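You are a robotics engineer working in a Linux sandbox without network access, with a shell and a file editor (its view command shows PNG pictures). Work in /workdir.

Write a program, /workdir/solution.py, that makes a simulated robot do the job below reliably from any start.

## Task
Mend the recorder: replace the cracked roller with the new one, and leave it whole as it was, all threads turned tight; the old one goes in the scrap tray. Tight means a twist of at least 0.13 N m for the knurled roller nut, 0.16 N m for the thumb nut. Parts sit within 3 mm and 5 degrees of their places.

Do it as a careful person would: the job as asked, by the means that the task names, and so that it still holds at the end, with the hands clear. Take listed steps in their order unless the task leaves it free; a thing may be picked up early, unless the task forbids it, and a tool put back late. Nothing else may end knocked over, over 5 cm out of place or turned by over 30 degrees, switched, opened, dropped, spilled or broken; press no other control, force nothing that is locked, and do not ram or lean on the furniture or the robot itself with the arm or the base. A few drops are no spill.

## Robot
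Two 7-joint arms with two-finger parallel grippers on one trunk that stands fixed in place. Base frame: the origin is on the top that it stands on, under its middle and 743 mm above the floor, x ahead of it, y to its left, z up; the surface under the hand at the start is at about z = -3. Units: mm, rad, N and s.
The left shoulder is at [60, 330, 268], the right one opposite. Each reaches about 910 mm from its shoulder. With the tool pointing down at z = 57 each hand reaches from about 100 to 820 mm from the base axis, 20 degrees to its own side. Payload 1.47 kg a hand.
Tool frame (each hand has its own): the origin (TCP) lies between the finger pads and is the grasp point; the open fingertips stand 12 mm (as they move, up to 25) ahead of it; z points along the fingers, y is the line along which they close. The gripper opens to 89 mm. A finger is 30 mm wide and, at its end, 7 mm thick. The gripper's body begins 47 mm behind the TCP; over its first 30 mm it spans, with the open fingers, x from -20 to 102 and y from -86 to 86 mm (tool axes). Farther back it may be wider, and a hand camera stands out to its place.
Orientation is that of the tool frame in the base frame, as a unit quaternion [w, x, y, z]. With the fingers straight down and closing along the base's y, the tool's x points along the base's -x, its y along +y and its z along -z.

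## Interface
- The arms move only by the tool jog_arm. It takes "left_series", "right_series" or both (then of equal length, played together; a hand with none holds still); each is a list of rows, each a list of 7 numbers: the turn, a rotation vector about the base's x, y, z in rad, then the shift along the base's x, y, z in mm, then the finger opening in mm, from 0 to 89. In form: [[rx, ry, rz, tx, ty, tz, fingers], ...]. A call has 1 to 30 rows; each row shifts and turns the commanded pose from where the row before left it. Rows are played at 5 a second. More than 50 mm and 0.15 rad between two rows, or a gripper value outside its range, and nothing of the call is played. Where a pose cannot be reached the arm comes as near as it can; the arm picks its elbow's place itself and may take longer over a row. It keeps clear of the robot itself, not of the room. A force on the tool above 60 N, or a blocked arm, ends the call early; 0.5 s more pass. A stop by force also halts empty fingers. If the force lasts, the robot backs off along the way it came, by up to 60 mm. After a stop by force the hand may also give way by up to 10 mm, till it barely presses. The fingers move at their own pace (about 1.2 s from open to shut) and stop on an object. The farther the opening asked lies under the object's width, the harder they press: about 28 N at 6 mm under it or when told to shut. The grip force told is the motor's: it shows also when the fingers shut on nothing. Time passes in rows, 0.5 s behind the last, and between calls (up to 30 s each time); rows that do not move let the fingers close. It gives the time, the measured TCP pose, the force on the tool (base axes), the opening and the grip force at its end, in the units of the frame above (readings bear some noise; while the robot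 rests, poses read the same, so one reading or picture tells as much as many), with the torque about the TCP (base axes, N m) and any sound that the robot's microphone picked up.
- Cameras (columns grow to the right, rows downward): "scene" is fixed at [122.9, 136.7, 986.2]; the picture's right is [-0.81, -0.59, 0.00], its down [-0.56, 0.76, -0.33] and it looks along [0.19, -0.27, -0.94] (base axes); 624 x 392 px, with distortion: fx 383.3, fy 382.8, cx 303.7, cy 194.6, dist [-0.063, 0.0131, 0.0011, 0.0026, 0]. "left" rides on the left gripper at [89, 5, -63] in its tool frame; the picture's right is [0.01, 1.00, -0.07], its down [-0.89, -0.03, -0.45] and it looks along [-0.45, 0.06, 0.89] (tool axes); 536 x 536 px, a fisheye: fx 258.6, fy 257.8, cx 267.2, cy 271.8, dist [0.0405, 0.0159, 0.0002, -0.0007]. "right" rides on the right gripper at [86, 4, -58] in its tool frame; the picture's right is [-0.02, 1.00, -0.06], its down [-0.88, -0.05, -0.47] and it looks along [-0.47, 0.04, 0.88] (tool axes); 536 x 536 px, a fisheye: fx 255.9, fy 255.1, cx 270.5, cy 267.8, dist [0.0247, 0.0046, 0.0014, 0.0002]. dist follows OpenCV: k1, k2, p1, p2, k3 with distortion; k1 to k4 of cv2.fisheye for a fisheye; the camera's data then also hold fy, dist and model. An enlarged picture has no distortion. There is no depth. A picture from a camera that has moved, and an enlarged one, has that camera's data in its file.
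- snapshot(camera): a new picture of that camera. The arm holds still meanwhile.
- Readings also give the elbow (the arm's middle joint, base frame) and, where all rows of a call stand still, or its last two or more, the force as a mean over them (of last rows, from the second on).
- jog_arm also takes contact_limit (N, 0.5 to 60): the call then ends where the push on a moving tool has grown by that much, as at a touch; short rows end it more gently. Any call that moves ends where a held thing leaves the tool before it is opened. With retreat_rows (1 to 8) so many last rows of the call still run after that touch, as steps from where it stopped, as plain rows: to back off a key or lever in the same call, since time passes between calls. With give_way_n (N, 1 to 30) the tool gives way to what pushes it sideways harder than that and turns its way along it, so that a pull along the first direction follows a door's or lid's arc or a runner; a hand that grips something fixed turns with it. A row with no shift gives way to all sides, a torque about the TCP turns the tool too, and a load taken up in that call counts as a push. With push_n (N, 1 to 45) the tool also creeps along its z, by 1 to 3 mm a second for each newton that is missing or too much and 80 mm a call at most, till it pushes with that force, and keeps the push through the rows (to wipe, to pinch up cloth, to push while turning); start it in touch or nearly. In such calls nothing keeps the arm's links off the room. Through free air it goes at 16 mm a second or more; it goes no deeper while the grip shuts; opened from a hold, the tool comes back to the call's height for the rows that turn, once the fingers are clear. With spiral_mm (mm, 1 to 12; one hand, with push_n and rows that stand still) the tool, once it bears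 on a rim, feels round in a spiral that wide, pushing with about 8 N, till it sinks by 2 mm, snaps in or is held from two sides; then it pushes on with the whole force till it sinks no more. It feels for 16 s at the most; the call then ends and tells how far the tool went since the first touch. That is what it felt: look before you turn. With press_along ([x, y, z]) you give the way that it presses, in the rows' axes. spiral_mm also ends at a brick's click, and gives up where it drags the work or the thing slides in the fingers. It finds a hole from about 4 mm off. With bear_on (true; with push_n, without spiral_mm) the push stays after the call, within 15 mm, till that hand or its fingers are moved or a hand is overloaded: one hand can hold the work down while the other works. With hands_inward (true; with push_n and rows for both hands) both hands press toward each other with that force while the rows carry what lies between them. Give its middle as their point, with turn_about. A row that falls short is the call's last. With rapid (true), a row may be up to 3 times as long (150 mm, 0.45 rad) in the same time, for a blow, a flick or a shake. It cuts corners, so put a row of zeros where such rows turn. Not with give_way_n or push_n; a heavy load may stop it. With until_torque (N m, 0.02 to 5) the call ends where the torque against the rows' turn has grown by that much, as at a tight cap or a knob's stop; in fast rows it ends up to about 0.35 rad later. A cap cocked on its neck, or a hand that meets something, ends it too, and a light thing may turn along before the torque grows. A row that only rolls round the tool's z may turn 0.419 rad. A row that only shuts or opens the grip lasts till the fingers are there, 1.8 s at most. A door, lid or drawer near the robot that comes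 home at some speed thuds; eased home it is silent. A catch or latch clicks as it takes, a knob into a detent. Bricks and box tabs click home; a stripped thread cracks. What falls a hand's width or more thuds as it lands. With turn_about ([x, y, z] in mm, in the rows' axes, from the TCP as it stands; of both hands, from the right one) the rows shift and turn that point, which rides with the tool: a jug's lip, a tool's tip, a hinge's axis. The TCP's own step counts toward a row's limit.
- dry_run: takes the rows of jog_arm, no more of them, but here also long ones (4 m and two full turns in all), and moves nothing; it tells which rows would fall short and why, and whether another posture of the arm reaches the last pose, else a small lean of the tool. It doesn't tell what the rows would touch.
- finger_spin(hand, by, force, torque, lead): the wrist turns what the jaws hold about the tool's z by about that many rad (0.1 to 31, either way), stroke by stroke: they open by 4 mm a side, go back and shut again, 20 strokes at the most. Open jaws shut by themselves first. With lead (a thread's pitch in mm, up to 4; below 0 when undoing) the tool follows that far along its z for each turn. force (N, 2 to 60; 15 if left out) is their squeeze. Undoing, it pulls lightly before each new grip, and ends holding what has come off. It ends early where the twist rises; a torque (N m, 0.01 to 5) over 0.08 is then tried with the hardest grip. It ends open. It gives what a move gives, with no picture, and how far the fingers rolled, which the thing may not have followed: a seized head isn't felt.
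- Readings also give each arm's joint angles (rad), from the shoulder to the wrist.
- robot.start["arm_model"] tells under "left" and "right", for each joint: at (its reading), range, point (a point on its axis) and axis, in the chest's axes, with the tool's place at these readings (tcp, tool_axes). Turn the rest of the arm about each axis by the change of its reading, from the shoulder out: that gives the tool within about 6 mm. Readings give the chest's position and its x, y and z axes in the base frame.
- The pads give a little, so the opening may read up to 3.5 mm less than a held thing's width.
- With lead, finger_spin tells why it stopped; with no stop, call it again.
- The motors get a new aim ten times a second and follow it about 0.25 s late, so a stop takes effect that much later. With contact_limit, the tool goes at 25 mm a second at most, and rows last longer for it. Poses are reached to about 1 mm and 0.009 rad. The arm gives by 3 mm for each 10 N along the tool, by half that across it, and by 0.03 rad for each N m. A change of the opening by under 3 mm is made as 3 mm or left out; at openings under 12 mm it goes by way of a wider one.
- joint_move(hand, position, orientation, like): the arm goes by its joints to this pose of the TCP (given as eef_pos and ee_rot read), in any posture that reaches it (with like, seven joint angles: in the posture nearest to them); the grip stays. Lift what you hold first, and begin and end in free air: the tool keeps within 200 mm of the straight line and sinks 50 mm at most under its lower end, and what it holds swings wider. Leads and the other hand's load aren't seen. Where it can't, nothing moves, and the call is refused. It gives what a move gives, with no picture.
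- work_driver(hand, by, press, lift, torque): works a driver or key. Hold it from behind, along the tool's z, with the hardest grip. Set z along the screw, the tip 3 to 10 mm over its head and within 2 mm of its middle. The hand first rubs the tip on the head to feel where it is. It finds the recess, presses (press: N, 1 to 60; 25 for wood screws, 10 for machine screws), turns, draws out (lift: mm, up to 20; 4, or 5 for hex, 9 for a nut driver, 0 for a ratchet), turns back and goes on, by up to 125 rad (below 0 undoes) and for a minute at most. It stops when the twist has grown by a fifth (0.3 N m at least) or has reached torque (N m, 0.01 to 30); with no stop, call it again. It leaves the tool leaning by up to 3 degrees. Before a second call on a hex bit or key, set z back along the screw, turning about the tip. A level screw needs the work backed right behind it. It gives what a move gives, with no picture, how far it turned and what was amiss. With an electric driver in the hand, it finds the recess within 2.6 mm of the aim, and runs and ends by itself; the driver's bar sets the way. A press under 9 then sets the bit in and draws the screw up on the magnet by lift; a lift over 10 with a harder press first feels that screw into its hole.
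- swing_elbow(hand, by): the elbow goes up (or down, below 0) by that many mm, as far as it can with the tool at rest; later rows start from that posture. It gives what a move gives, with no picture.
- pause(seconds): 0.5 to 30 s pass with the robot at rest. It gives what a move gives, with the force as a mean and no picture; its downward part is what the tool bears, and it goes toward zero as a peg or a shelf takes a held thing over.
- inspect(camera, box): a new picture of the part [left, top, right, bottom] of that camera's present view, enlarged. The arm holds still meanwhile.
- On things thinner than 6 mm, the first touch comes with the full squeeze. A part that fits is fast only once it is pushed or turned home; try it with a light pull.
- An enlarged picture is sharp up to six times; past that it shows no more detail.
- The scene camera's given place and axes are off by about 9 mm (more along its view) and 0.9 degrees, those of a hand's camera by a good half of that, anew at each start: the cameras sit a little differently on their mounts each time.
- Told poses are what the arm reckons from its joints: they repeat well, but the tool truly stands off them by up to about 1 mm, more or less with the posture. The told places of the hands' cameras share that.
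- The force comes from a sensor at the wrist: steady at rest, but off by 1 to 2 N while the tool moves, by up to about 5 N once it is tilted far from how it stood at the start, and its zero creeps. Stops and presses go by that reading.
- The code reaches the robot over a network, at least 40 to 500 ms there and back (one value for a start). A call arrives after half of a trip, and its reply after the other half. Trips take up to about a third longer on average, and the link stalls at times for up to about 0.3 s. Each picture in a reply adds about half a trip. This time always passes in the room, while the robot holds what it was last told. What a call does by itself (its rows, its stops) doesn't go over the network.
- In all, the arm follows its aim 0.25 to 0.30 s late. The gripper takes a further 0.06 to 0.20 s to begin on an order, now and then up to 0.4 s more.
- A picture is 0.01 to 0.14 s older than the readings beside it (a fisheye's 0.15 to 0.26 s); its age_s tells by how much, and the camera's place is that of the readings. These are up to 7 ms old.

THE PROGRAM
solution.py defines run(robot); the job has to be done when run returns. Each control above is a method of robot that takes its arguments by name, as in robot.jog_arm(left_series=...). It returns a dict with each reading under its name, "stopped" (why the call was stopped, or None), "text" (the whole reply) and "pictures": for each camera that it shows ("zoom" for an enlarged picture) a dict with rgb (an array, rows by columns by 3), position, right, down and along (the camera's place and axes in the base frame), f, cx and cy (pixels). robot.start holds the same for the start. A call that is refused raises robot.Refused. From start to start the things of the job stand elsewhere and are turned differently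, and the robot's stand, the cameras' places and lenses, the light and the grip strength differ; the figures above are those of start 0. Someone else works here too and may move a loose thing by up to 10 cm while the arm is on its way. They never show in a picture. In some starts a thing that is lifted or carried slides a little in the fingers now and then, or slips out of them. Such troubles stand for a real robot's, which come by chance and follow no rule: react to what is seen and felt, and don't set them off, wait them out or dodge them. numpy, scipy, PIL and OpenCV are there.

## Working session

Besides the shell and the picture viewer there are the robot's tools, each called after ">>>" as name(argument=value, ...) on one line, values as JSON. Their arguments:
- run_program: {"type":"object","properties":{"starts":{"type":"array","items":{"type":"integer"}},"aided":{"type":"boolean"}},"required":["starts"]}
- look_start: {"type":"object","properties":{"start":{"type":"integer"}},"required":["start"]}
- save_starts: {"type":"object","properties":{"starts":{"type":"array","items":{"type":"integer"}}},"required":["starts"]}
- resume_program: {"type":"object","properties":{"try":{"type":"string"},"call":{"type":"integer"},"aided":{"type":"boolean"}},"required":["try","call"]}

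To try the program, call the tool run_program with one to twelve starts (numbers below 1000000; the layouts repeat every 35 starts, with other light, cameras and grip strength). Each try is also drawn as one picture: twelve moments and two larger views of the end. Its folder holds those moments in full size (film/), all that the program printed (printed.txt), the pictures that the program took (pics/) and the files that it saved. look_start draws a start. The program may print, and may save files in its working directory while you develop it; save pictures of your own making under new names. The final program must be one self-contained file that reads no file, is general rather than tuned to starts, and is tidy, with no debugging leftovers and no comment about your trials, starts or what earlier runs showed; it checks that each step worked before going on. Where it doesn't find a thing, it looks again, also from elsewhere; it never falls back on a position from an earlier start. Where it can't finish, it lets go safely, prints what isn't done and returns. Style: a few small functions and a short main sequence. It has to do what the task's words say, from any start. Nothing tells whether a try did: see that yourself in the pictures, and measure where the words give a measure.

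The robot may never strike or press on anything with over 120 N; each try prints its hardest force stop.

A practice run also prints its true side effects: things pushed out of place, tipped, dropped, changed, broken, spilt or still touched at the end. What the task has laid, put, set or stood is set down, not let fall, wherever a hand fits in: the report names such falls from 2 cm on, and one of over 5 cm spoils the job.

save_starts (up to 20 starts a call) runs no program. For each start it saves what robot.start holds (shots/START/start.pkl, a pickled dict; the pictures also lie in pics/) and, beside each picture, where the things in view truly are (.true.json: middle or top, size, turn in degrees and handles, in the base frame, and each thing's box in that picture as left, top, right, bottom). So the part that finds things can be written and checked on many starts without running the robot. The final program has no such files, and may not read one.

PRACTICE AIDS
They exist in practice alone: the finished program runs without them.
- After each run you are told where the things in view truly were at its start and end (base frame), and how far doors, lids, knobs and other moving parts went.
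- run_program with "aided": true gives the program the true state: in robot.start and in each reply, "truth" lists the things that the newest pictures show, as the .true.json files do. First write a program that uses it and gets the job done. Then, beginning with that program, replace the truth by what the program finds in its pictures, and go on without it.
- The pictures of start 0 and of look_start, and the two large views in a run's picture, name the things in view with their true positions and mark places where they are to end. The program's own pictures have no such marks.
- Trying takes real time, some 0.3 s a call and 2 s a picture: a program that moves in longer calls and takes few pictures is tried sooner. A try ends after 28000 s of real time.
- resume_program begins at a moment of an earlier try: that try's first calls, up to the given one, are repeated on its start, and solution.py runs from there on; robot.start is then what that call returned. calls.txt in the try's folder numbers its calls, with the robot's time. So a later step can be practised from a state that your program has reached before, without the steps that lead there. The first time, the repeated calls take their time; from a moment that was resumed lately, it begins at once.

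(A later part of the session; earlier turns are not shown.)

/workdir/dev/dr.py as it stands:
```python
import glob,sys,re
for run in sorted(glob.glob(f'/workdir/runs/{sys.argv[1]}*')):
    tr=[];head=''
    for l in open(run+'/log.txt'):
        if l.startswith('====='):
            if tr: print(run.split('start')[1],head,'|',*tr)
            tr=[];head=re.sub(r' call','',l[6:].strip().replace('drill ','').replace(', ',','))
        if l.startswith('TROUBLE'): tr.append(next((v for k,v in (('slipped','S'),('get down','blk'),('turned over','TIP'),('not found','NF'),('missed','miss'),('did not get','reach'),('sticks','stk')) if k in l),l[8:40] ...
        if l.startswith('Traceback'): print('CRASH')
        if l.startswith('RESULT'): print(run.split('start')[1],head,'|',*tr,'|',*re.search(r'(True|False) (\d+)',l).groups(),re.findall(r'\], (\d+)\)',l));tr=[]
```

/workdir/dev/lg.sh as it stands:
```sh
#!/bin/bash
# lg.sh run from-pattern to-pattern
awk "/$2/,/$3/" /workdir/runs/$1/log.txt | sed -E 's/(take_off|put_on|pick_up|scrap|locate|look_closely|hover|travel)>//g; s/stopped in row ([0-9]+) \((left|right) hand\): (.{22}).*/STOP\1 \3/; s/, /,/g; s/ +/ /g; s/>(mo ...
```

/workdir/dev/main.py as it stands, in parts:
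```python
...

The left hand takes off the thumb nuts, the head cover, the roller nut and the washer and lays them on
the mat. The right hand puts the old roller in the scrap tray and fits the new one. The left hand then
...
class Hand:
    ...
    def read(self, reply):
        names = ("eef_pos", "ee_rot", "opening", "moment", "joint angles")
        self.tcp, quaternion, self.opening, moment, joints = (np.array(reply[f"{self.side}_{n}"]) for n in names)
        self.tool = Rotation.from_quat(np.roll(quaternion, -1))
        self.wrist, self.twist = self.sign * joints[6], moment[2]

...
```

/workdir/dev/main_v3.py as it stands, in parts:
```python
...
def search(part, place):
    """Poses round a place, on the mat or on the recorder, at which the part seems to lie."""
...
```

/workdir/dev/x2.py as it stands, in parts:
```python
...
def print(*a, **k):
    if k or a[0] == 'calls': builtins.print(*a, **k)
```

```bash
cd /workdir/dev && python3 dr.py 023 | sed -E 's/\(\[-?[01],7[123],12[23]\],0\),?//; s/ thumb nut/T/; s/ lean//' | cut -c1-170
```

```text
0 take_off rightT 49 t 65.7 | S
0 rightT 122 u 0.44 0.2 [([74,56,85],0)] | | True 43 ['0', '0']
0 rightT 122 u 0.44 0.2 [([74,56,85],0)] | S
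0 rightT 171 u 0.84 0.5 [([146,286,6],180)] | TIP TIP | True 152 ['0', '0']
0 take_off leftT 257 t 419.9 | S
0 leftT 324 u 0.48 0.0 [([78,188,6],180),([165,211,6],0)] | TIP TIP | True 148 ['0', '0']
0 take_off head cover 412 t 695.5 | S
0 head cover 456 u 0.79 0.0 [([69,210,53],28)] | miss NF NF NF blk blk blk blk blk blk blk blk | False 1052 ['28']
11 take_off rightT 49 t 60.8 | S
11 rightT 117 u 0.47 0.0 [([76,59,87],0)] | | True 42 ['0', '0']
11 rightT 117 u 0.47 0.0 [([76,59,87],0)] | S
11 rightT 164 u 0.64 0.0 [([104,109,87],0)] | | True 42 ['0', '0']
11 take_off leftT 194 t 286.1 | S
11 leftT 259 u 0.13 0.7 [([23,112,73],0),([165,211,7],0)] | | True 53 ['0', '0']
11 take_off head cover 290 t 452.8 | S
11 head cover 326 u 0.63 0.0 [([61,186,64],37)] | reach reach reach reach reach reach reach blk reach reach reach reach | False 243 ['36']
11 take_off roller nut 468 t 748.7 | reach S
11 roller nut 536 u 0.12 0.0 [([20,7,72],0)] | | True 61 ['0']
11 roller nut 536 u 0.12 0.0 [([20,7,72],0)] | S
11 roller nut 589 u 0.96 0.0 [([140,286,6],0)] | | True 49 ['0']
11 take_off washer 619 t 1007.3 | S
11 washer 659 u 0.58 0.4 [([111,223,3],0)] | reach blk blk | True 87 ['0']
11 scrap cracked roller 712 t 1155.4 | S
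11 cracked roller 758 u 0.41 0.7 [([37,-141,75],0)] | | True 55 ['0']
11 take_off new roller 795 t 1278.4 | S
11 new roller 846 u 0.90 0.0 [([-20,-207,9],0)] | | True 46 ['0']
15 take_off rightT 50 t 59.8 | S
15 rightT 115 u 0.63 0.5 [([106,114,86],0)] | | True 41 ['0', '0']
15 rightT 115 u 0.63 0.5 [([106,114,86],0)] | S
15 rightT 161 u 0.79 0.6 [([130,176,7],0)] | | True 50 ['0', '0']
15 take_off leftT 190 t 284.8 | S
15 leftT 256 u 0.12 0.0 [([23,135,73],0),([164,211,7],0)] | | True 44 ['0', '0']
15 take_off head cover 286 t 436.8 | S
15 head cover 325 u 0.91 0.0 [([74,252,13],0)] | | True 52 ['0']
15 take_off roller nut 355 t 544.6 | S
15 roller nut 426 u 0.16 0.3 [([26,24,72],0)] | | True 94 ['0']
15 roller nut 426 u 0.16 0.3 [([26,24,72],0)] | S
15 roller nut 515 u 0.22 0.0 [([30,41,72],0)] | blk | True 59 ['0']
15 take_off washer 557 t 844.4 | S
15 washer 594 u 0.38 0.3 [([63,109,82],0)] | | True 42 ['0']
15 scrap cracked roller 626 t 946.4 | S
15 cracked roller 668 u 0.39 0.0 [([27,-151,75],180)] | | True 48 ['180']
15 take_off new roller 702 t 1055.1 | S
15 new roller 747 u 0.30 0.0 [([-18,-117,75],180)] | | True 50 ['180']
19 take_off rightT 50 t 77.5 | S
19 rightT 118 u 0.65 0.2 [([106,112,86],0)] | | True 50 ['0', '0']
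19 rightT 118 u 0.65 0.2 [([106,112,86],0)] | S
19 rightT 171 u 0.83 0.2 [([133,225,7],0)] | | True 64 ['0', '0']
19 take_off leftT 205 t 364.7 | S
19 leftT 274 u 0.83 0.5 [([128,294,12],90),([164,211,7],0)] | TIP | True 124 ['0', '0']
19 take_off roller nut 355 t 669.4 | S
19 roller nut 424 u 0.94 0.5 [([146,267,6],180)] | TIP TIP | True 180 ['0']
19 roller nut 424 u 0.94 0.5 [([146,267,6],180)] | S
19 roller nut 527 u 0.13 0.0 [([115,9,76],90)] | blk blk blk blk blk blk blk blk blk blk reach blk | False 260 ['90']
19 take_off washer 731 t 1282.7 | S
19 washer 765 u 0.30 0.6 [([-40,131,80],90)] | NF NF NF NF NF NF NF NF NF NF NF NF | False 1503 ['90']
CRASH
26 take_off rightT 50 t 76.9 | S
26 rightT 121 u 0.53 0.6 [([77,93,86],0)] | | True 58 ['0', '0']
26 rightT 121 u 0.53 0.6 [([77,93,86],0)] | S
26 rightT 174 u 0.24 0.4 [([42,3,74],0)] | | True 48 ['0', '0']
26 take_off leftT 203 t 361.3 | S
26 leftT 271 u 0.32 0.0 [([53,130,74],0),([165,212,7],0)] | | True 58 ['0', '0']
26 take_off head cover 302 t 562.0 | S
26 head cover 341 u 0.63 0.0 [([42,189,63],34)] | NF NF NF NF NF NF NF NF NF NF NF NF | False 2124 ['34']
3 take_off rightT 50 t 68.0 | S
3 rightT 113 u 0.13 0.0 [([19,-34,122],0)] | | True 40 ['0', '0']
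3 rightT 113 u 0.13 0.0 [([19,-34,122],0)] | S
3 rightT 160 u 0.78 0.6 [([130,241,11],90)] | TIP | True 145 ['0', '0']
3 take_off leftT 252 t 394.8 | S
3 leftT 315 u 0.25 0.0 [([42,117,73],0),([164,212,6],0)] | | True 56 ['0', '0']
3 take_off head cover 349 t 565.3 | S
3 head cover 384 u 0.20 0.0 [([11,66,100],59)] | NF blk reach reach blk blk blk blk blk blk blk blk | False 474 ['90']
3 take_off roller nut 696 t 1095.1 | S
3 roller nut 757 u 0.61 0.2 [([44,275,5],0)] | | True 52 ['0']
3 roller nut 757 u 0.61 0.2 [([44,275,5],0)] | S
3 roller nut 808 u 0.49 0.5 [([76,185,5],0)] | | True 51 ['0']
3 take_off washer 840 t 1334.7 | S
3 washer 877 u 0.42 0.3 [([60,134,76],34)] | reach reach reach reach reach reach NF reach reach reach reach reach | False 513 ['34']
31 take_off rightT 49 t 72.5 | S
31 rightT 127 u 0.59 0.3 [([98,104,86],0)] | | True 48 ['0', '0']
31 rightT 127 u 0.59 0.3 [([98,104,86],0)] | S
31 rightT 175 u 0.62 0.4 [([101,114,86],0)] | | True 46 ['0', '0']
CRASH
33 take_off rightT 49 t 67.5 | S
33 rightT 113 u 0.88 0.3 [([147,179,7],0)] | | True 54 ['0', '0']
33 rightT 113 u 0.88 0.3 [([147,179,7],0)] | S
33 rightT 164 u 0.57 0.6 [([93,94,86],0)] | | True 53 ['0', '0']
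33 take_off leftT 196 t 309.3 | S
33 leftT 262 u 0.26 0.0 [([43,119,73],0),([165,212,7],0)] | | True 48 ['0', '0']
33 take_off roller nut 311 t 506.4 | S
33 roller nut 384 u 0.33 0.6 [([56,95,85],0)] | | True 45 ['0']
33 roller nut 384 u 0.33 0.6 [([56,95,85],0)] | S
33 roller nut 434 u 0.29 0.0 [([23,60,72],180)] | blk TIP TIP | True 162 ['0']
33 take_off washer 536 t 867.8 | S
33 washer 577 u 0.49 0.2 [([85,173,12],126)] | NF NF reach NF NF NF NF NF reach NF NF NF | False 948 []
5 take_off rightT 49 t 76.9 | S
5 rightT 116 u 0.67 0.0 [([110,118,86],0)] | | True 48 ['0', '0']
5 rightT 116 u 0.67 0.0 [([110,118,86],0)] | S
5 rightT 166 u 0.32 0.4 [([50,39,72],0)] | reach | True 231 ['0', '0']
5 take_off roller nut 288 t 527.4 | S
5 roller nut 353 u 0.72 0.0 [([120,202,5],0)] | reach reach reach reach reach reach reach reach reach reach reach reach | False 178 ['0']
5 take_off washer 448 t 840.0 | S
5 washer 483 u 0.87 0.4 [([143,289,2],0)] | | True 89 ['0']
5 scrap cracked roller 534 t 994.9 | S
5 cracked roller 573 u 0.13 0.0 [([21,-62,75],0)] | | True 56 ['0']
5 take_off new roller 607 t 1121.1 | S
5 new roller 650 u 0.93 0.3 [([-56,-256,9],180)] | | True 64 ['180']
6 take_off rightT 49 t 63.3 | S
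6 rightT 128 u 0.58 0.0 [([77,99,85],0)] | | True 47 ['0', '0']
6 rightT 128 u 0.58 0.0 [([77,99,85],0)] | S
6 rightT 182 u 0.20 0.3 [([38,-15,73],180)] | blk blk blk TIP TIP | True 352 ['0', '0']
6 take_off roller nut 403 t 623.2 | S
6 roller nut 476 u 0.22 0.0 [([35,43,71],0)] | | True 42 ['0']
6 roller nut 476 u 0.22 0.0 [([35,43,71],0)] | S
6 roller nut 525 u 0.98 0.4 [([191,294,5],180)] | TIP miss TIP TIP reach reach blk TIP | True 507 ['0']
6 take_off washer 884 t 1324.0 | S
6 washer 918 u 0.96 0.4 [([159,323,2],0)] | | True 46 ['0']
6 scrap cracked roller 949 t 1423.8 | S
6 cracked roller 988 u 0.79 0.3 [([-211,-183,4],90)] | blk blk blk blk blk blk blk blk blk blk blk blk | False 250 []
9 take_off rightT 50 t 75.7 | S
9 rightT 122 u 0.18 0.3 [([62,-20,73],180)] | TIP TIP | True 207 ['0', '0']
9 rightT 122 u 0.18 0.3 [([62,-20,73],180)] | S
9 rightT 257 u 0.53 0.4 [([88,83,86],0)] | | True 66 ['0', '0']
9 take_off leftT 289 t 534.7 | S S TIP TIP S
9 leftT 473 u 0.91 0.2 [([139,278,6],0),([166,212,6],0)] | | True 57 ['0', '0']
9 take_off roller nut 526 t 984.2 | S
9 roller nut 600 u 0.73 0.0 [([124,204,5],0)] | | True 50 ['0']
9 roller nut 600 u 0.73 0.0 [([124,204,5],0)] | S
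9 roller nut 646 u 0.34 0.0 [([56,81,85],0)] | | True 51 ['0']
9 take_off washer 677 t 1263.8 | S
9 washer 713 u 0.10 0.0 [([46,-19,69],180)] | | True 60 []
9 scrap cracked roller 747 t 1392.8 | S
9 cracked roller 789 u 0.57 0.0 [] | | True 67 []
```

```bash
cd /workdir/dev && sed -i "s/if tr: print(run.split('start')\[1\],head,'|',\*tr)/if tr[:-1] or tr and tr[-1]!='S': print(run.split('start')[1],head,'|',*tr)/" dr.py && cat > nat.py <<'E'
import glob,re,sys,drops
for run in sorted(sum((glob.glob(f'/workdir/runs/{p}*') for p in sys.argv[1:]),[])):
    L=open(run+'/log.txt').read().split('\n');r=run.split('/')[-1]
    for i,l in enumerate(L):
        if l.startswith('TROUBLE') and 'slipped' in l and L[i-1].split()[3]!='grip' and not any(x.startswith('DROP') for x in L[max(i-12,0):i]):
            j=max(j for j in range(i) if 'grasp>grip' in L[j]);p,k=drops.cal(r)
            print(r,l[12:l.index(' slipped')],L[i-1].split()[0],L[i-1].split()[3][-32:],drops.loc(p,k,eval(re.search(r'\[[^]]*\]',L[i-1])[0])),'after %.0f s'%(float(L[i-1].split()[1])-float(L[j].split()[1])))
E
python3 nat.py 018 019 020 022 023; ./lg.sh 023_start26 '===== take_off new' 'xxxx' | grep -E "TRUE new|TROUBLE|set_down|release" | sed 's/seize>//' | cut -c1-130 | head -20;  ./lg.sh 023_start6 'drill roller nut call 525' 'RESULT' | grep -E "TRUE kn|TROUBLE|grasp|tip_over>feel.*STOP|score 0.[5-9]" | sed 's/seize>//' | cut -c1-105 | head -42
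```

```text
018_start2 cracked roller 253 set_down>hover>travel>move>steer [  91 -183  187] after 5 s
019_start13 washer 385 put_on>travel>move>steer [  7 -14 172] after 6 s
019_start14 left thumb nut 192 set_down>hover>travel>move>steer [ 14  91 171] after 3 s
019_start4 left thumb nut 151 set_down>hover>travel>move>steer [143 240 172] after 2 s
020_start21 head cover 443 put_on>travel>move>steer [ 86 275 169] after 3 s
020_start23 right thumb nut 88 set_down>hover>travel>move>steer [ 81  71 169] after 11 s
020_start27 head cover 151 take_off>set_down>touch>feel [ 87 276  54] after 14 s
020_start31 cracked roller 267 set_down>hover>travel>move>steer [  40 -100  174] after 5 s
020_start31 right thumb nut 733 put_on>travel>move>steer [160 215 173] after 3 s
023_start23 right thumb nut 107 travel>move>steer [160 207 169] after 4 s
023_start31 left thumb nut 278 travel>move>steer [164 254 175] after 3 s
023_start9 left thumb nut 340 set_down>hover>travel>move>steer [162 249 171] after 11 s
023_start9 left thumb nut 362 ck_up>tip_over>travel>move>steer [152 311 171] after 6 s
1705 2964.7 r set_down>move>steer [336.0,-258.2,185.2] tl [0 0] j7 1.691 op 32.8 F [0.7,-0.4,0.3] Mz -0.02
1706 2966.5 r set_down>move>steer [228.8,-246.3,183.9] tl [2 5] j7 2.351 op 32.8 F [1.0,-0.7,0.4] Mz -0.01
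1707 2971.8 r set_down>move>steer [228.6,-246.3,85.3] tl [2 1] j7 2.519 op 32.8 F [1.0,-0.9,0.1] Mz -0.02 right hand out of reach,
TROUBLE the right hand did not get to [ 229. -246. 65.]
1709 2974.1 r set_down>move>steer [228.9,-246.1,85.8] tl [-1 2] j7 2.519 op 32.8 F [0.9,-0.3,0.5] Mz -0.02 right hand out of reach
TROUBLE the right hand did not get to [ 229. -246. 65.]
1711 2976.4 r set_down>move>steer [228.6,-246.3,85.7] tl [2 1] j7 2.519 op 32.8 F [0.6,-0.4,0.5] Mz -0.02 right hand out of reach,
TROUBLE the right hand did not get to [ 229. -246. 65.]
1713 2978.6 r set_down>move>steer [228.7,-246.0,85.6] tl [2 1] j7 2.517 op 32.8 F [0.5,-0.2,0.4] Mz -0.01 right hand out of reach,
TROUBLE the right hand did not get to [ 229. -246. 65.]
1715 2981.1 r set_down>move>steer [227.9,-246.6,85.8] tl [-4 -2] j7 2.519 op 32.8 F [1.1,-0.5,0.6] Mz -0.02 right hand out of reac
TROUBLE the right hand did not get to [ 229. -246. 65.]
1717 2983.3 r set_down>move>steer [228.4,-246.1,85.5] tl [-4 -2] j7 2.517 op 32.8 F [0.8,-0.2,0.4] Mz -0.02 right hand out of reac
TROUBLE the right hand did not get to [ 229. -246. 65.]
1719 2985.6 r set_down>move>steer [228.5,-246.3,86.9] tl [-4 -2] j7 2.517 op 32.8 F [0.8,-0.2,0.3] Mz -0.02 right hand out of reac
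TROUBLE the right hand did not get to [ 229. -246. 65.]
1721 2987.9 r set_down>move>steer [228.5,-246.1,86.3] tl [-1 2] j7 2.52 op 32.8 F [1.1,-0.4,0.3] Mz -0.01 right hand out of reach,
TROUBLE the right hand did not get to [ 229. -246. 65.]
1723 2990.2 r set_down>move>steer [228.8,-246.1,87.9] tl [0 0] j7 2.52 op 32.8 F [0.9,-0.5,0.1] Mz -0.02 right hand out of reach,a
TROUBLE the right hand did not get to [ 229. -246. 65.]
 TRUE knurled roller nut [549.0,282.0,9.0] yaw -141.0 tilt 180 [4.0,14.0]
 fit 67 [550.36 282.64 17.21] d [-0.03 -1.1 6.1 ] ang [-72.5 0. 0. ] score 0.78
 fit 69 [551.15 282.5 15.93] d [ 0.79 -0.14 -1.28] ang [20.4 0. 0. ] score 0.60
544 850.4 l grasp [553.2,290.1,32.2] tl [5 4] j7 1.389 op 17.6 F [-0.5,0.5,0.9] Mz 0.01
550 870.4 l tip_over>feel [534.5,340.3,28.6] tl [ -33 -948] j7 -2.604 op 17.6 F [-1.5,3.3,0.9] Mz 0.18 ST
TROUBLE the roller nut had to be turned over
 TRUE knurled roller nut [531.0,309.0,9.0] yaw 50.0 tilt 180 [4.0,14.0]
 fit 71 [532.01 309.33 17.07] d [ 0.46 -0.71 5.96] ang [-75.4 0. 0. ] score 0.75
 TRUE knurled roller nut [572.0,362.0,9.0] yaw 63.0 tilt 180 [4.0,14.0]
 fit 73 [535.72 312.29 16.31] d [ 3.71 2.96 -0.75] ang [17.4 0. 0. ] score 0.59
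577 911.9 l grasp [537.4,319.5,31.8] tl [-3 0] j7 1.454 op 0.0 F [-0.6,0.0,0.3] Mz 0.0
578 913.1 l grasp>release [537.7,319.5,31.9] tl [-3 0] j7 1.454 op 26.9 F [-0.7,0.3,0.6] Mz 0.0
TROUBLE the fingers missed the roller nut
 fit 75 [573.71 362.46 18.69] d [ 0.04 -1.18 7.58] ang [-76.5 0. 0. ] score 0.76
 fit 77 [575.17 362.33 16.52] d [ 1.46 -0.13 -2.17] ang [16.5 0. 0. ] score 0.59
599 946.4 l grasp [583.5,365.3,31.9] tl [0 2] j7 0.269 op 17.6 F [-0.2,0.0,0.3] Mz 0.01
605 964.7 l tip_over>feel [534.0,340.3,30.3] tl [ -35 -949] j7 -2.541 op 17.6 F [-1.3,3.4,0.5] Mz 0.19 ST
TROUBLE the roller nut had to be turned over
 TRUE knurled roller nut [533.0,310.0,9.0] yaw -44.0 tilt 180 [4.0,14.0]
 fit 79 [534.06 310.79 16.45] d [ 0.67 -1.7 5.34] ang [-74.5 0. 0. ] score 0.73
 fit 81 [536.06 310.51 15.89] d [ 2. -0.28 -0.56] ang [18.4 0. 0. ] score 0.58
626 1001.1 l grasp [538.2,317.5,31.8] tl [-3 0] j7 1.536 op 18.1 F [-0.3,0.2,0.4] Mz 0.01
632 1021.3 l tip_over>feel [534.3,340.2,27.3] tl [ -32 -948] j7 -2.384 op 18.1 F [-1.4,3.3,0.7] Mz 0.17 S
TROUBLE the roller nut had to be turned over
 TRUE knurled roller nut [534.0,324.0,13.0] yaw 178.0 tilt 90 [0.0,26.0]
TROUBLE the left hand did not get to [ 572. -117. 49.]
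TROUBLE the left hand did not get to [ 572. -117. 250.]
TROUBLE the fingers cannot get down beside the roller nut
 fit 155 [536.49 325.41 14.08] d [ 0.37 -5.18 -5.13] ang [175.9 0. 0. ] score 0.52
842 1260.5 l grasp [533.7,315.2,31.9] tl [4 1] j7 -2.119 op 18.1 F [-0.6,-0.2,0.4] Mz 0.01
848 1271.6 l tip_over>feel [533.1,328.8,33.3] tl [ -20 -716] j7 -2.683 op 18.1 F [-0.9,2.1,0.7] Mz 0.12 S
TROUBLE the roller nut had to be turned over
 TRUE knurled roller nut [533.0,331.0,9.0] yaw -147.0 tilt 0 [4.0,14.0]
 fit 161 [534.57 332.08 14.93] d [-0.67 1.82 3.82] ang [-72. 0. 0.] score 0.91
 fit 162 [534.37 330.84 21.16] d [-0.86 0.57 10.05] ang [-72. 0. 0.] score 0.57
 fit 164 [533.93 330.21 15.26] d [-0.64 -1.87 0.33] ang [21.2 0. 0. ] score 0.76
873 1309.5 l grasp [534.0,330.6,32.4] tl [ 0 -3] j7 0.623 op 18.1 F [-1.0,0.2,0.0] Mz 0.01
 TRUE knurled roller nut [524.0,288.0,9.0] yaw -147.0 tilt 0 [4.0,14.0]
 fit 165 [525.55 287.2 14.9 ] d [ 0.47 -0.31 0. ] ang [81. 0. 0.] score 0.80
```

```bash
cd /workdir/dev && wc -l main.py && sed -n 1,430p main.py
```

```text
858 main.py
"""Replace a tape recorder's cracked pinch roller.

The left hand takes off the thumb nuts, the head cover, the roller nut and the washer and lays them on
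the mat. The right hand puts the old roller in the scrap tray and fits the new one. The left hand then
puts everything back and turns the nuts tight. Parts are found by fitting their outlines to the hand
cameras' pictures; heights are found by touch. Units: mm, rad, N and N m.
"""
from collections import namedtuple
from contextlib import suppress
from itertools import islice, product

import cv2
import numpy as np
from scipy import ndimage
from scipy.optimize import least_squares, minimize
from scipy.spatial.transform import Rotation

UP = np.array([0.0, 0.0, 1.0])
PLAN = 480       # cells along each side of a plan view
MATCH = 0.42     # least score of an outline that counts as found
SWEEP = 2.9      # the wrist is used up to this angle either way
PITCH = 1.0      # of all three threads
HOVER = 22       # gap under the fingertips for a close look


class Trouble(Exception):
    """A step did not work."""


# ---------------------------------------------------------------- shapes

def arc(radius, depth=0.0, start=-180, end=180, step=10):
    angles = np.radians(np.arange(start, end + 1, step))
    return np.c_[radius * np.cos(angles), radius * np.sin(angles), np.full(len(angles), -depth)]


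def mirrored(start, end, count):
    """A line and its images across the x and y axes."""
    return [np.linspace(start, end, count + 1) * [x, y, 1] for x in (1, -1) for y in (1, -1)]


def strokes(*curves):
    return np.concatenate([np.stack([curve[:-1], curve[1:]], 1) for curve in curves])


def upturned(nut):
    return nut._replace(outline=strokes(arc(nut.width / 2 - 0.2), arc(4.1, step=15)), lean=1.25)


def on_side(shape, *rings):
    """A round shape lying with its top toward y. Each of its rings is a radius and a depth under the top."""
    radius, length = shape.width / 2, shape.height
    edges = [arc(r, 0, 10, 170, 20)[:, [0, 2, 1]] + [0, length / 2 - depth, -radius] for r, depth in rings]
    flanks = mirrored([radius + 0.15, 0, -radius], [radius + 0.15, length / 3, -radius], 2 + len(rings))
    return Shape(strokes(*edges, *flanks), shape.width, length, shape.width, radius - 7, lean=0.8)


# Sizes hold for a recorder with its posts SPAN apart and are scaled to the one that is found. Heights count from
# the mat. Outlines count from the middle of the top, and round ones have their x toward the camera. `spare` is how
# much of a part is left under the fingertips, and `lean` how far a fallen part is tilted to drop on its next face.
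Shape = namedtuple("Shape", "outline width length height spare lean", defaults=[0.0])
THUMB_NUT = Shape(strokes(arc(9.58), arc(11.64, 2.06), arc(11.7, 4.2, -60, 60)), 23.3, 23.3, 13.1, 2.5)
ROLLER_NUT = Shape(strokes(arc(7.6), arc(9.65, 2.05)), 19.2, 19.2, 11.1, 2.5)
WASHER = Shape(strokes(arc(13.6, 0.55, 90, 270), arc(13.6, 4.55, -90, 90), arc(4.1, step=20)), 27.3, 27.3, 5.0, 1.2)
ROLLER = Shape(strokes(arc(16.18, 0.6, 90, 270), arc(16.1, 17.2, -80, 80), arc(6.83, 0.4)), 32.3, 32.3, 17.2, 2.5)
COVER = Shape(strokes(*mirrored([27.1, 0, 0], [27.1, 86, 0], 7), *mirrored([0, 86.3, 0], [27, 86.3, 0], 7),
                      *mirrored([13.1, 0, 0], [13.1, 52, 0], 3)), 54.5, 173.0, 27.0, 8.0)
FALLEN_THUMB_NUT = upturned(THUMB_NUT), on_side(THUMB_NUT, (9.6, 0), (11.6, 2.1), (11.7, 4.2), (11.5, 13.1))
FALLEN_ROLLER_NUT = upturned(ROLLER_NUT), on_side(ROLLER_NUT, (7.6, 0), (9.6, 2.1), (9.7, 4.2), (9.5, 11.1))
FALLEN_ROLLER = (on_side(ROLLER, (16, 0.3), (16, 16.9)),)
PIN = strokes(arc(2.0, step=20), arc(3.1, 1.5, 60, 300, 20), *mirrored([0, 3.08, -1.5], [0, 3.08, -6.5], 3))
TYRE = strokes(arc(11.5, 0, -35, 35, 5), arc(11.5, 0, 145, 215, 5))
SPAN, SPINDLE_Y = 145.0, -30.1
NUT_TOP, STUD_TOP, COVER_TOP, SPINDLE_TOP, REEL_TOP, DECK_TOP = 129.0, 123.8, 115.9, 99.4, 80.0, 67.0

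# What stands in the gripper's way, in the recorder's frame: x, y, top, and a radius or two half sides.
CASE = (52, 0, DECK_TOP, 136, 162)
FIXTURES = (CASE,
            (112, 81, REEL_TOP, 65), (112, -81, REEL_TOP, 65), (112, 81, 90, 10), (112, -81, 90, 10),  # reels, hubs
            (0, SPAN / 2, STUD_TOP, 5), (0, -SPAN / 2, STUD_TOP, 5),  # posts
            (0, -20, SPINDLE_TOP, 4, 13), (3, 33, 90, 8, 20),  # spindle with capstan, heads
            (-59, 61, 90, 10, 80), (240, -260, 250, 5, 220))  # keys, leaflet
# Where each hand has room to turn a fallen part over: x, y and the way it leans.
TURNING_PLACES = {"left": (165, 336, 1.75), "right": (0, -245, 0.0)}


def unit(vector):
    return vector / np.linalg.norm(vector)


def bearing(vector):
    return np.arctan2(vector[1], vector[0])


def apart(a, b):
    return np.linalg.norm(a[:2] - b[:2])


def wrapped(angle):
    return (angle + np.pi) % (2 * np.pi) - np.pi


def placed(points, pose):
    """Points carried to a pose, which is x, y, z, yaw and the tilts about x and y."""
    return points @ Rotation.from_euler("zxy", pose[3:]).as_matrix().T + pose[:3]


def on_level(eye, points, level):
    """Where the rays from an eye through points meet a level."""
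    rays = points - eye
    return eye + rays * (level - eye[2]) / rays[..., 2:]


def rim(pose, half_x, half_y=None):
    """Points all round a level circle or rectangle."""
    if half_y is None:
        return placed(arc(half_x, step=3), pose)
    corners = np.array([[1, 1, 0], [1, -1, 0], [-1, -1, 0], [-1, 1, 0]]) * [half_x, half_y, 0]
    return placed(np.linspace(corners, np.roll(corners, 1, 0), 60).reshape(-1, 3), pose)


def within(edge, point):
    """How far a point lies inside a rim; below 0 if outside."""
    return cv2.pointPolygonTest(cv2.convexHull(np.float32(edge[:, :2])), point[:2].tolist(), True)


# ---------------------------------------------------------------- seeing

class Plan:
    """A picture redrawn as seen from above, true to scale on the level of `centre`."""

    def __init__(self, picture, eye, axes, centre, half):
        self.eye, self.centre, self.step = eye, np.array(centre), 2 * half / PLAN
        self.blur = max(0.8, 0.18 / self.step)
        rays = (self.point(np.dstack(np.indices((PLAN, PLAN)))) - eye) @ axes.T
        pixels = rays[..., :2] / np.maximum(rays[..., 2:], 1) * picture["f"] + [picture["cx"], picture["cy"]]
        self.rgb = cv2.remap(np.float32(picture["rgb"]), np.float32(pixels - 0.5), None, cv2.INTER_LINEAR,
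                             borderMode=cv2.BORDER_REPLICATE)

    def point(self, cells):
        return self.centre + (np.asarray(cells) - PLAN / 2) * self.step @ np.eye(3)[:2]

    def edges(self, blur):
        """Edges as complex numbers: twice their direction, and their strength against their surroundings."""
        along_x, along_y = np.gradient(cv2.GaussianBlur(np.sqrt(self.rgb + 8), (0, 0), blur), axis=(0, 1))
        slope = (along_x + 1j * along_y) * blur
        energy = (np.abs(slope) ** 2).sum(-1) + 1e-9
        around = 3 * cv2.GaussianBlur(energy, (0, 0), 2.5 * blur) + 0.08 ** 2
        return np.complex64(-(slope ** 2).sum(-1) / np.sqrt(energy * around))

    def trace(self, outline, pose):
        """The cells on which an outline's strokes fall, and their directions in the form of edges()."""
        ends = on_level(self.eye, placed(outline, pose), self.centre[2]) - self.centre
        return ends.mean(1)[:, :2] / self.step + PLAN / 2, np.exp(2j * np.angle((ends[:, 1] - ends[:, 0]) @ [1, 1j, 0]))

    def scan(self, outline, reach, yaws, lifts):
        """The likeliest poses of an outline within `reach` of the centre, best first."""
        field, span, found = self.edges(2 * self.blur), int(reach / self.step), []
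        for yaw, level in product(yaws, self.centre[2] + np.array(lifts)):
            cells, directions = self.trace(outline, np.r_[on_level(self.eye, self.centre, level), yaw, 0, 0])
            stencil = np.zeros_like(field)
            np.add.at(stencil, tuple(np.clip(cells.round().astype(int), 0, PLAN - 1).T), directions)
            pair = [np.dstack([f.real, f.imag]) for f in (field, stencil[span:-span, span:-span])]
            scores = cv2.matchTemplate(*pair, cv2.TM_CCORR) / len(cells)
            for i, j in np.argwhere((scores == cv2.dilate(scores, np.ones((25, 25)))) & (scores > MATCH / 2)):
                top = on_level(self.eye, self.point(np.r_[i, j] - span + PLAN / 2), level)
                found.append((scores[i, j], np.r_[top, yaw, 0, 0]))
        return [pose for score, pose in sorted(found, key=lambda item: -item[0])]

    def refine(self, outline, pose, freedom):
        """An outline's best pose near a guess, and its score. `freedom` tells if its yaw and tilts may change."""
        ways = np.diag(np.r_[1, 1, 0, np.array(freedom) / outline.max()])
        ways[2, :3] = (pose[:3] - self.eye) / outline.max()
        ways = ways[ways.any(1)]

        def misfit(change):
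            cells, directions = self.trace(outline, pose + change @ ways)
            return -(ndimage.map_coordinates(field, cells.T, order=1) / directions).real.mean()

        for blur in (2 * self.blur, self.blur):
            field, simplex = self.edges(blur), np.eye(len(ways) + 1, len(ways), -1) * blur * self.step
            best = minimize(misfit, simplex[0], method="Nelder-Mead",
                            options={"initial_simplex": simplex, "xatol": 0.005, "fatol": 0.001})
            pose = pose + best.x @ ways
        return pose, -best.fun

    def is_brown(self, pose):
        """Whether the roller at that pose has the brown tyre of perished rubber; a new one is black."""
        cells = np.clip(self.trace(TYRE, pose)[0].astype(int), 0, PLAN - 1)
        red, _, blue = np.median(self.rgb[tuple(cells.T)], axis=0)
        return red > 1.75 * blue + 10


def scout(hand, outline, near, reach, yaws=None, lifts=(0,)):
    """Take a plan round a point and scan it, at those yaws (none for round things) and heights over the point."""
    yaws = [bearing(hand.eye - near)] if yaws is None else yaws
    highest = on_level(hand.eye, near, near[2] + max(lifts))
    points = on_level(hand.eye, np.vstack([placed(outline[:, 0], np.r_[highest, yaw, 0, 0]) for yaw in yaws]), near[2])
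    plan = hand.look(near, np.vstack([points + [x, y, 0] for x, y in product((-reach - 1, reach + 1), repeat=2)]))
    return plan, plan.scan(outline, reach, yaws, lifts)


def best_fit(hand, outline, near, reach, yaws=None, lifts=(0,), tilted=False, brown=None):
    """The best pose of an outline near a point, and its score, which is 0 if it isn't of the colour asked."""
    plan, guesses = scout(hand, outline, near, reach, yaws, lifts)
    pose, score = plan.refine(outline, guesses[0], (yaws is not None, tilted, tilted)) if guesses else (None, 0)
    return pose, score if score and (brown is None or brown == plan.is_brown(pose)) else 0


def spot(*where, **options):
    """The pose that best_fit gives, or None if the outline isn't seen there."""
    pose, score = best_fit(*where, **options)
    return pose if score >= MATCH else None


# ---------------------------------------------------------------- moving

def fingertips(opening):
    """How far the fingertips stand ahead of the TCP."""
    return np.sqrt(55 ** 2 - (opening / 2 - 9) ** 2) - 30


class Hand:
    """One arm with its fingers pointing down. It steers `point`, which rides at `offset` in the tool's axes."""

    def __init__(self, robot, side, parts):
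        self.robot, self.side, self.sign = robot, side, 1 if side == "left" else -1
        self.offset, self.jaws, self.load = np.zeros(3), 89, None
        self.recorder, self.parts, self.tray = None, parts, np.empty((0, 3))
        self.read(robot.start)
        self.aim, self.aim_tool = self.tcp, self.tool
        self.shoulder = np.array(robot.start["arm_model"][side]["point"][0])
        self.lens = robot.start["pictures"][side]
        self.mount = self.tool.inv().apply(self.lens["position"] - self.tcp)
        self.axes = self.tool.inv().apply([self.lens[axis] for axis in ("right", "down", "along")])
        self.camera_shift, self.camera_turn = np.zeros(3), np.zeros(3)

    def read(self, reply):
        names = ("eef_pos", "ee_rot", "opening", "moment", "joint angles")
        self.tcp, quaternion, self.opening, moment, joints = (np.array(reply[f"{self.side}_{n}"]) for n in names)
        self.tool = Rotation.from_quat(np.roll(quaternion, -1))
        self.wrist, self.twist = self.sign * joints[6], moment[2]

    @property
    def point(self):
        return self.tcp + self.tool.apply(self.offset)

    @property
    def eye(self):
        return self.tcp + self.tool.apply(self.mount + self.camera_shift)

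    @property
    def yaw(self):
        return bearing(self.aim_tool.apply([-1, 0, 0]))

    def jog(self, rows, **options):
        """Play rows of turns and shifts, keeping track of the commanded pose; true if they were stopped early."""
        for batch in np.array_split(np.c_[rows, np.full(len(rows), self.jaws)], (len(rows) + 29) // 30):
            reply = self.robot.jog_arm(**{f"{self.side}_series": batch.tolist()}, **options)
            self.read(reply)
            for row in batch:
                self.aim, self.aim_tool = self.aim + row[3:6], Rotation.from_rotvec(row[:3]) * self.aim_tool
            if reply["stopped"] and "contact_limit" in options:
                self.aim[2] = self.tcp[2]
            elif reply["stopped"] or "push_n" in options or "out of reach" in reply["text"]:
                self.aim, self.aim_tool = self.tcp, self.tool
            if self.load and self.opening < self.load.width - 5:
                part, self.load = self.load, None
                part.pose[:2], part.lost = self.point[:2], True
                raise Trouble(f"the {part.name} slipped out of the fingers")
            if reply["stopped"]:
                return True
        return False

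    def grip(self, opening):
        self.jaws = opening
        self.jog(np.zeros((1, 6)))

    def steer(self, point, turn=0.0, lean=0.0, step=45, rate=0.4, **options):
        """Go straight to a point while turning about it, to end leaning away from the camera; true if stopped early."""
        start, leaning = self.aim + self.aim_tool.apply(self.offset), np.arcsin(self.aim_tool.apply([1, 0, 0])[2])
        way = np.linalg.norm(point - start) + abs(turn) * np.linalg.norm(self.offset[:2])
        count = min(max(way / step, abs(turn) / 0.14), max(way / 1.5, abs(turn) / rate)) + abs(lean - leaning) / 0.1
        angles = np.linspace([leaning, self.yaw], [lean, self.yaw + turn], int(count) + 2)
        tools = Rotation.concatenate([self.aim_tool, Rotation.from_euler("yz", angles[1:] + [np.pi, 0])])
        path = np.linspace(start, point, len(angles)) - tools.apply(self.offset)
        return self.jog(np.c_[(tools[1:] * tools[:-1].inv()).as_rotvec(), np.diff(path, axis=0)], **options)

    def move(self, point, turn=0.0, **options):
        """Steer through free air. The next move makes good part of the error that is left."""
        stopped = self.steer(point, turn, **options)
        self.aim = (self.aim + self.tcp) / 2
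        self.aim_tool = Rotation.concatenate([self.aim_tool, self.tool]).mean([3, 1])
        if stopped or np.linalg.norm(point - self.point) > 6:
            raise Trouble(f"the {self.side} hand did not get to {np.round(point)}")

    def settle(self, point):
        """Come down gently and exactly on a point."""
        self.move(point + UP * 3, step=5, contact_limit=4)
        for attempt in range(8):
            self.move(point, step=5, contact_limit=4)
            if max(apart(point, self.point), abs(point - self.point)[2]) < 0.4 + 0.05 * attempt:
                break

    def feel(self, rise, step, limit=3):
        """Go straight up or down; true if something held the hand back."""
        count = int(abs(rise) / step) + 1
        return self.jog([np.r_[0, 0, 0, UP * rise / count]] * count, contact_limit=limit)

    def touch(self, level, beyond=6):
        """Go down to a touch; tells how far above `level` it came."""
        if self.point[2] < level + 8 or not self.feel(level + 4 - self.point[2], 4, 4):
            self.feel(level - beyond - self.point[2], 1.5)
        return self.point[2] - level

    def turn_for(self, point, yaw):
        """The turn that gives the hand that yaw at that place, and the wrist's angle there."""
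        unturned = self.wrist + bearing(self.tcp - self.shoulder) - bearing(point - self.shoulder)
        wrist = wrapped(unturned + yaw - self.yaw)
        return wrist - unturned, wrist

    def travel(self, point, yaw):
        """Go up, across and down; for more than a short step, up till the recorder is cleared."""
        level = point[2]
        if self.recorder and (apart(point, self.point) > 8 or abs(self.turn_for(point, yaw)[0]) > 0.2):
            level = max(level, self.recorder.at(0, 0, NUT_TOP)[2] + 42 - self.offset[2])
        if self.point[2] < level - 3:
            self.move(np.r_[self.point[:2], level])
        self.move(np.r_[point[:2], level], self.turn_for(point, yaw)[0], step=25 if self.load else 45)
        if point[2] < level:
            self.move(point, contact_limit=6)

    def withdraw(self):
        self.travel(np.array([360, 400 * self.sign, 330]), self.sign * np.pi / 2)

    def look(self, centre, points):
        """A plan round `centre`, made from an enlarged picture that takes in those points."""
        rays = self.tool.inv().apply(points - self.eye) @ self.axes.T
        sideways = np.linalg.norm(rays[:, :2], axis=1, keepdims=True)
        pixels = rays[:, :2] / sideways * np.arctan2(sideways, rays[:, 2:]) * self.lens["f"]
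        pixels = np.clip(pixels + [self.lens["cx"], self.lens["cy"]], 8, len(self.lens["rgb"]) - 8)
        box = np.r_[pixels.min(0) - 8, pixels.max(0) + 8].astype(int).tolist()
        picture = self.robot.inspect(camera=self.side, box=box)["pictures"]["zoom"]
        axes = Rotation.from_rotvec(self.tool.apply(self.camera_turn)).apply(
            [picture[axis] for axis in ("right", "down", "along")])
        eye = picture["position"] + self.tool.apply(self.camera_shift)
        return Plan(picture, eye, axes, centre, abs(points - centre).max())


# ---------------------------------------------------------------- the recorder and its parts

class Recorder:
    """The recorder's frame: on the mat under the cover's middle, x to the rear, y to the left."""

    def __init__(self, cover_top, yaw, scale):
        self.yaw, self.scale = yaw, scale
        self.pose = np.r_[cover_top - UP * COVER_TOP * scale, yaw, 0, 0]
        self.rims = [rim(np.r_[self.at(x, y, top), yaw, 0, 0], *np.multiply(size, scale))
                     for x, y, top, *size in FIXTURES]
        self.case = self.rims[FIXTURES.index(CASE)]

    def at(self, x, y, z):
        return placed(np.array([x, y, z]) * self.scale, self.pose)


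class Part:
    """A part, the hand that works it, the y of its pins, its top's height on them, and where it is laid aside."""

    def __init__(self, name, hand, shape, pins, top, rest, fallen=(), twist=0.0, brown=None):
        recorder = hand.recorder
        self.name, self.hand, self.shapes, self.twist, self.brown = name, hand, (shape, *fallen), twist, brown
        self.pins = [recorder.at(0, y, SPINDLE_TOP if y == SPINDLE_Y else STUD_TOP) for y in pins]
        self.seat = np.r_[recorder.at(0, np.mean(pins), top), recorder.yaw, 0, 0]
        self.rest = np.r_[recorder.at(*rest, shape.height), recorder.yaw, 0, 0]
        self.pose, self.lost, self.done, self.failed_yaws = self.seat.copy(), False, False, []
        self.assume(shape)
        hand.parts.append(self)

    def assume(self, shape):
        """Take the part to lie as one of its shapes."""
        self.outline, self.width, self.length, self.height, self.spare = (
            size * self.hand.recorder.scale for size in shape[:-1])
        self.lean, self.round = shape.lean, shape.width == shape.length
        self.open = self.width + (14 if shape is COVER else 9)
        self.offset = np.array([0, 0, fingertips(self.width) + self.spare - self.height])

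    def on_pin(self):
        return apart(self.pose, self.seat) < 8

    def yaws(self, yaw, degrees, step=1.5):
        return None if self.round else yaw + np.radians(np.arange(-degrees, degrees + 1, step))

    def surroundings(self):
        """The rims of the fixtures and of the other parts."""
        return self.hand.recorder.rims + [rim(other.pose, other.width / 2, None if other.round else other.length / 2)
                                          for other in self.hand.parts if not (other is self or other.lost)]


def survey(hand):
    """Find the recorder by its head cover."""
    for x, y in ((290, 60), (290, -60), (290, 180), (400, 60)):
        near = np.array([x, y, COVER_TOP + 8])
        hand.travel(near + [60, 0, 215], 0)
        seen = spot(hand, COVER.outline, near, 110, np.radians(np.arange(-30, 31, 1.5)), range(-48, 43, 6))
        if seen is not None:
            top = on_level(hand.eye, seen[:3], near[2])
            return Recorder(top, seen[3], (hand.eye[2] - top[2]) / (hand.eye[2] - seen[2]))
    raise Trouble("the recorder was not found")


def camera_error(sightings, nuts):
    """The camera's shift and turn on its mount, and the nuts' places, that make the sighted rays meet."""
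    def unpack(x):
        return x[:3], x[3:6] / 500, np.c_[x[6:].reshape(2, 2), nuts[:, 2]]

    def misses(x):
        shift, turn, tops = unpack(x)
        return np.concatenate([x[:6] / 50] + [
            np.cross(tops[i] - eye - tool.apply(shift), Rotation.from_rotvec(tool.apply(turn)).apply(ray))
            for i, eye, tool, ray in sightings])

    return unpack(least_squares(misses, np.r_[np.zeros(6), nuts[:, :2].ravel()], loss="soft_l1", f_scale=0.15).x)


def calibrate(hand, rough):
    """Sight the thumb nuts from several sides and touch one: that fixes the hand's camera and the recorder."""
    nuts, sightings = np.array([rough.at(0, y, NUT_TOP) for y in (-SPAN / 2, SPAN / 2)]), []
    for over, quarter in ((1, 0), (1, 1), (1, 2), (0, 2), (0, 1), (0, 0)):
        hand.travel(nuts[over] + UP * 85, rough.yaw + hand.sign * quarter * np.pi / 2)
        for i, nut in enumerate(nuts):
```

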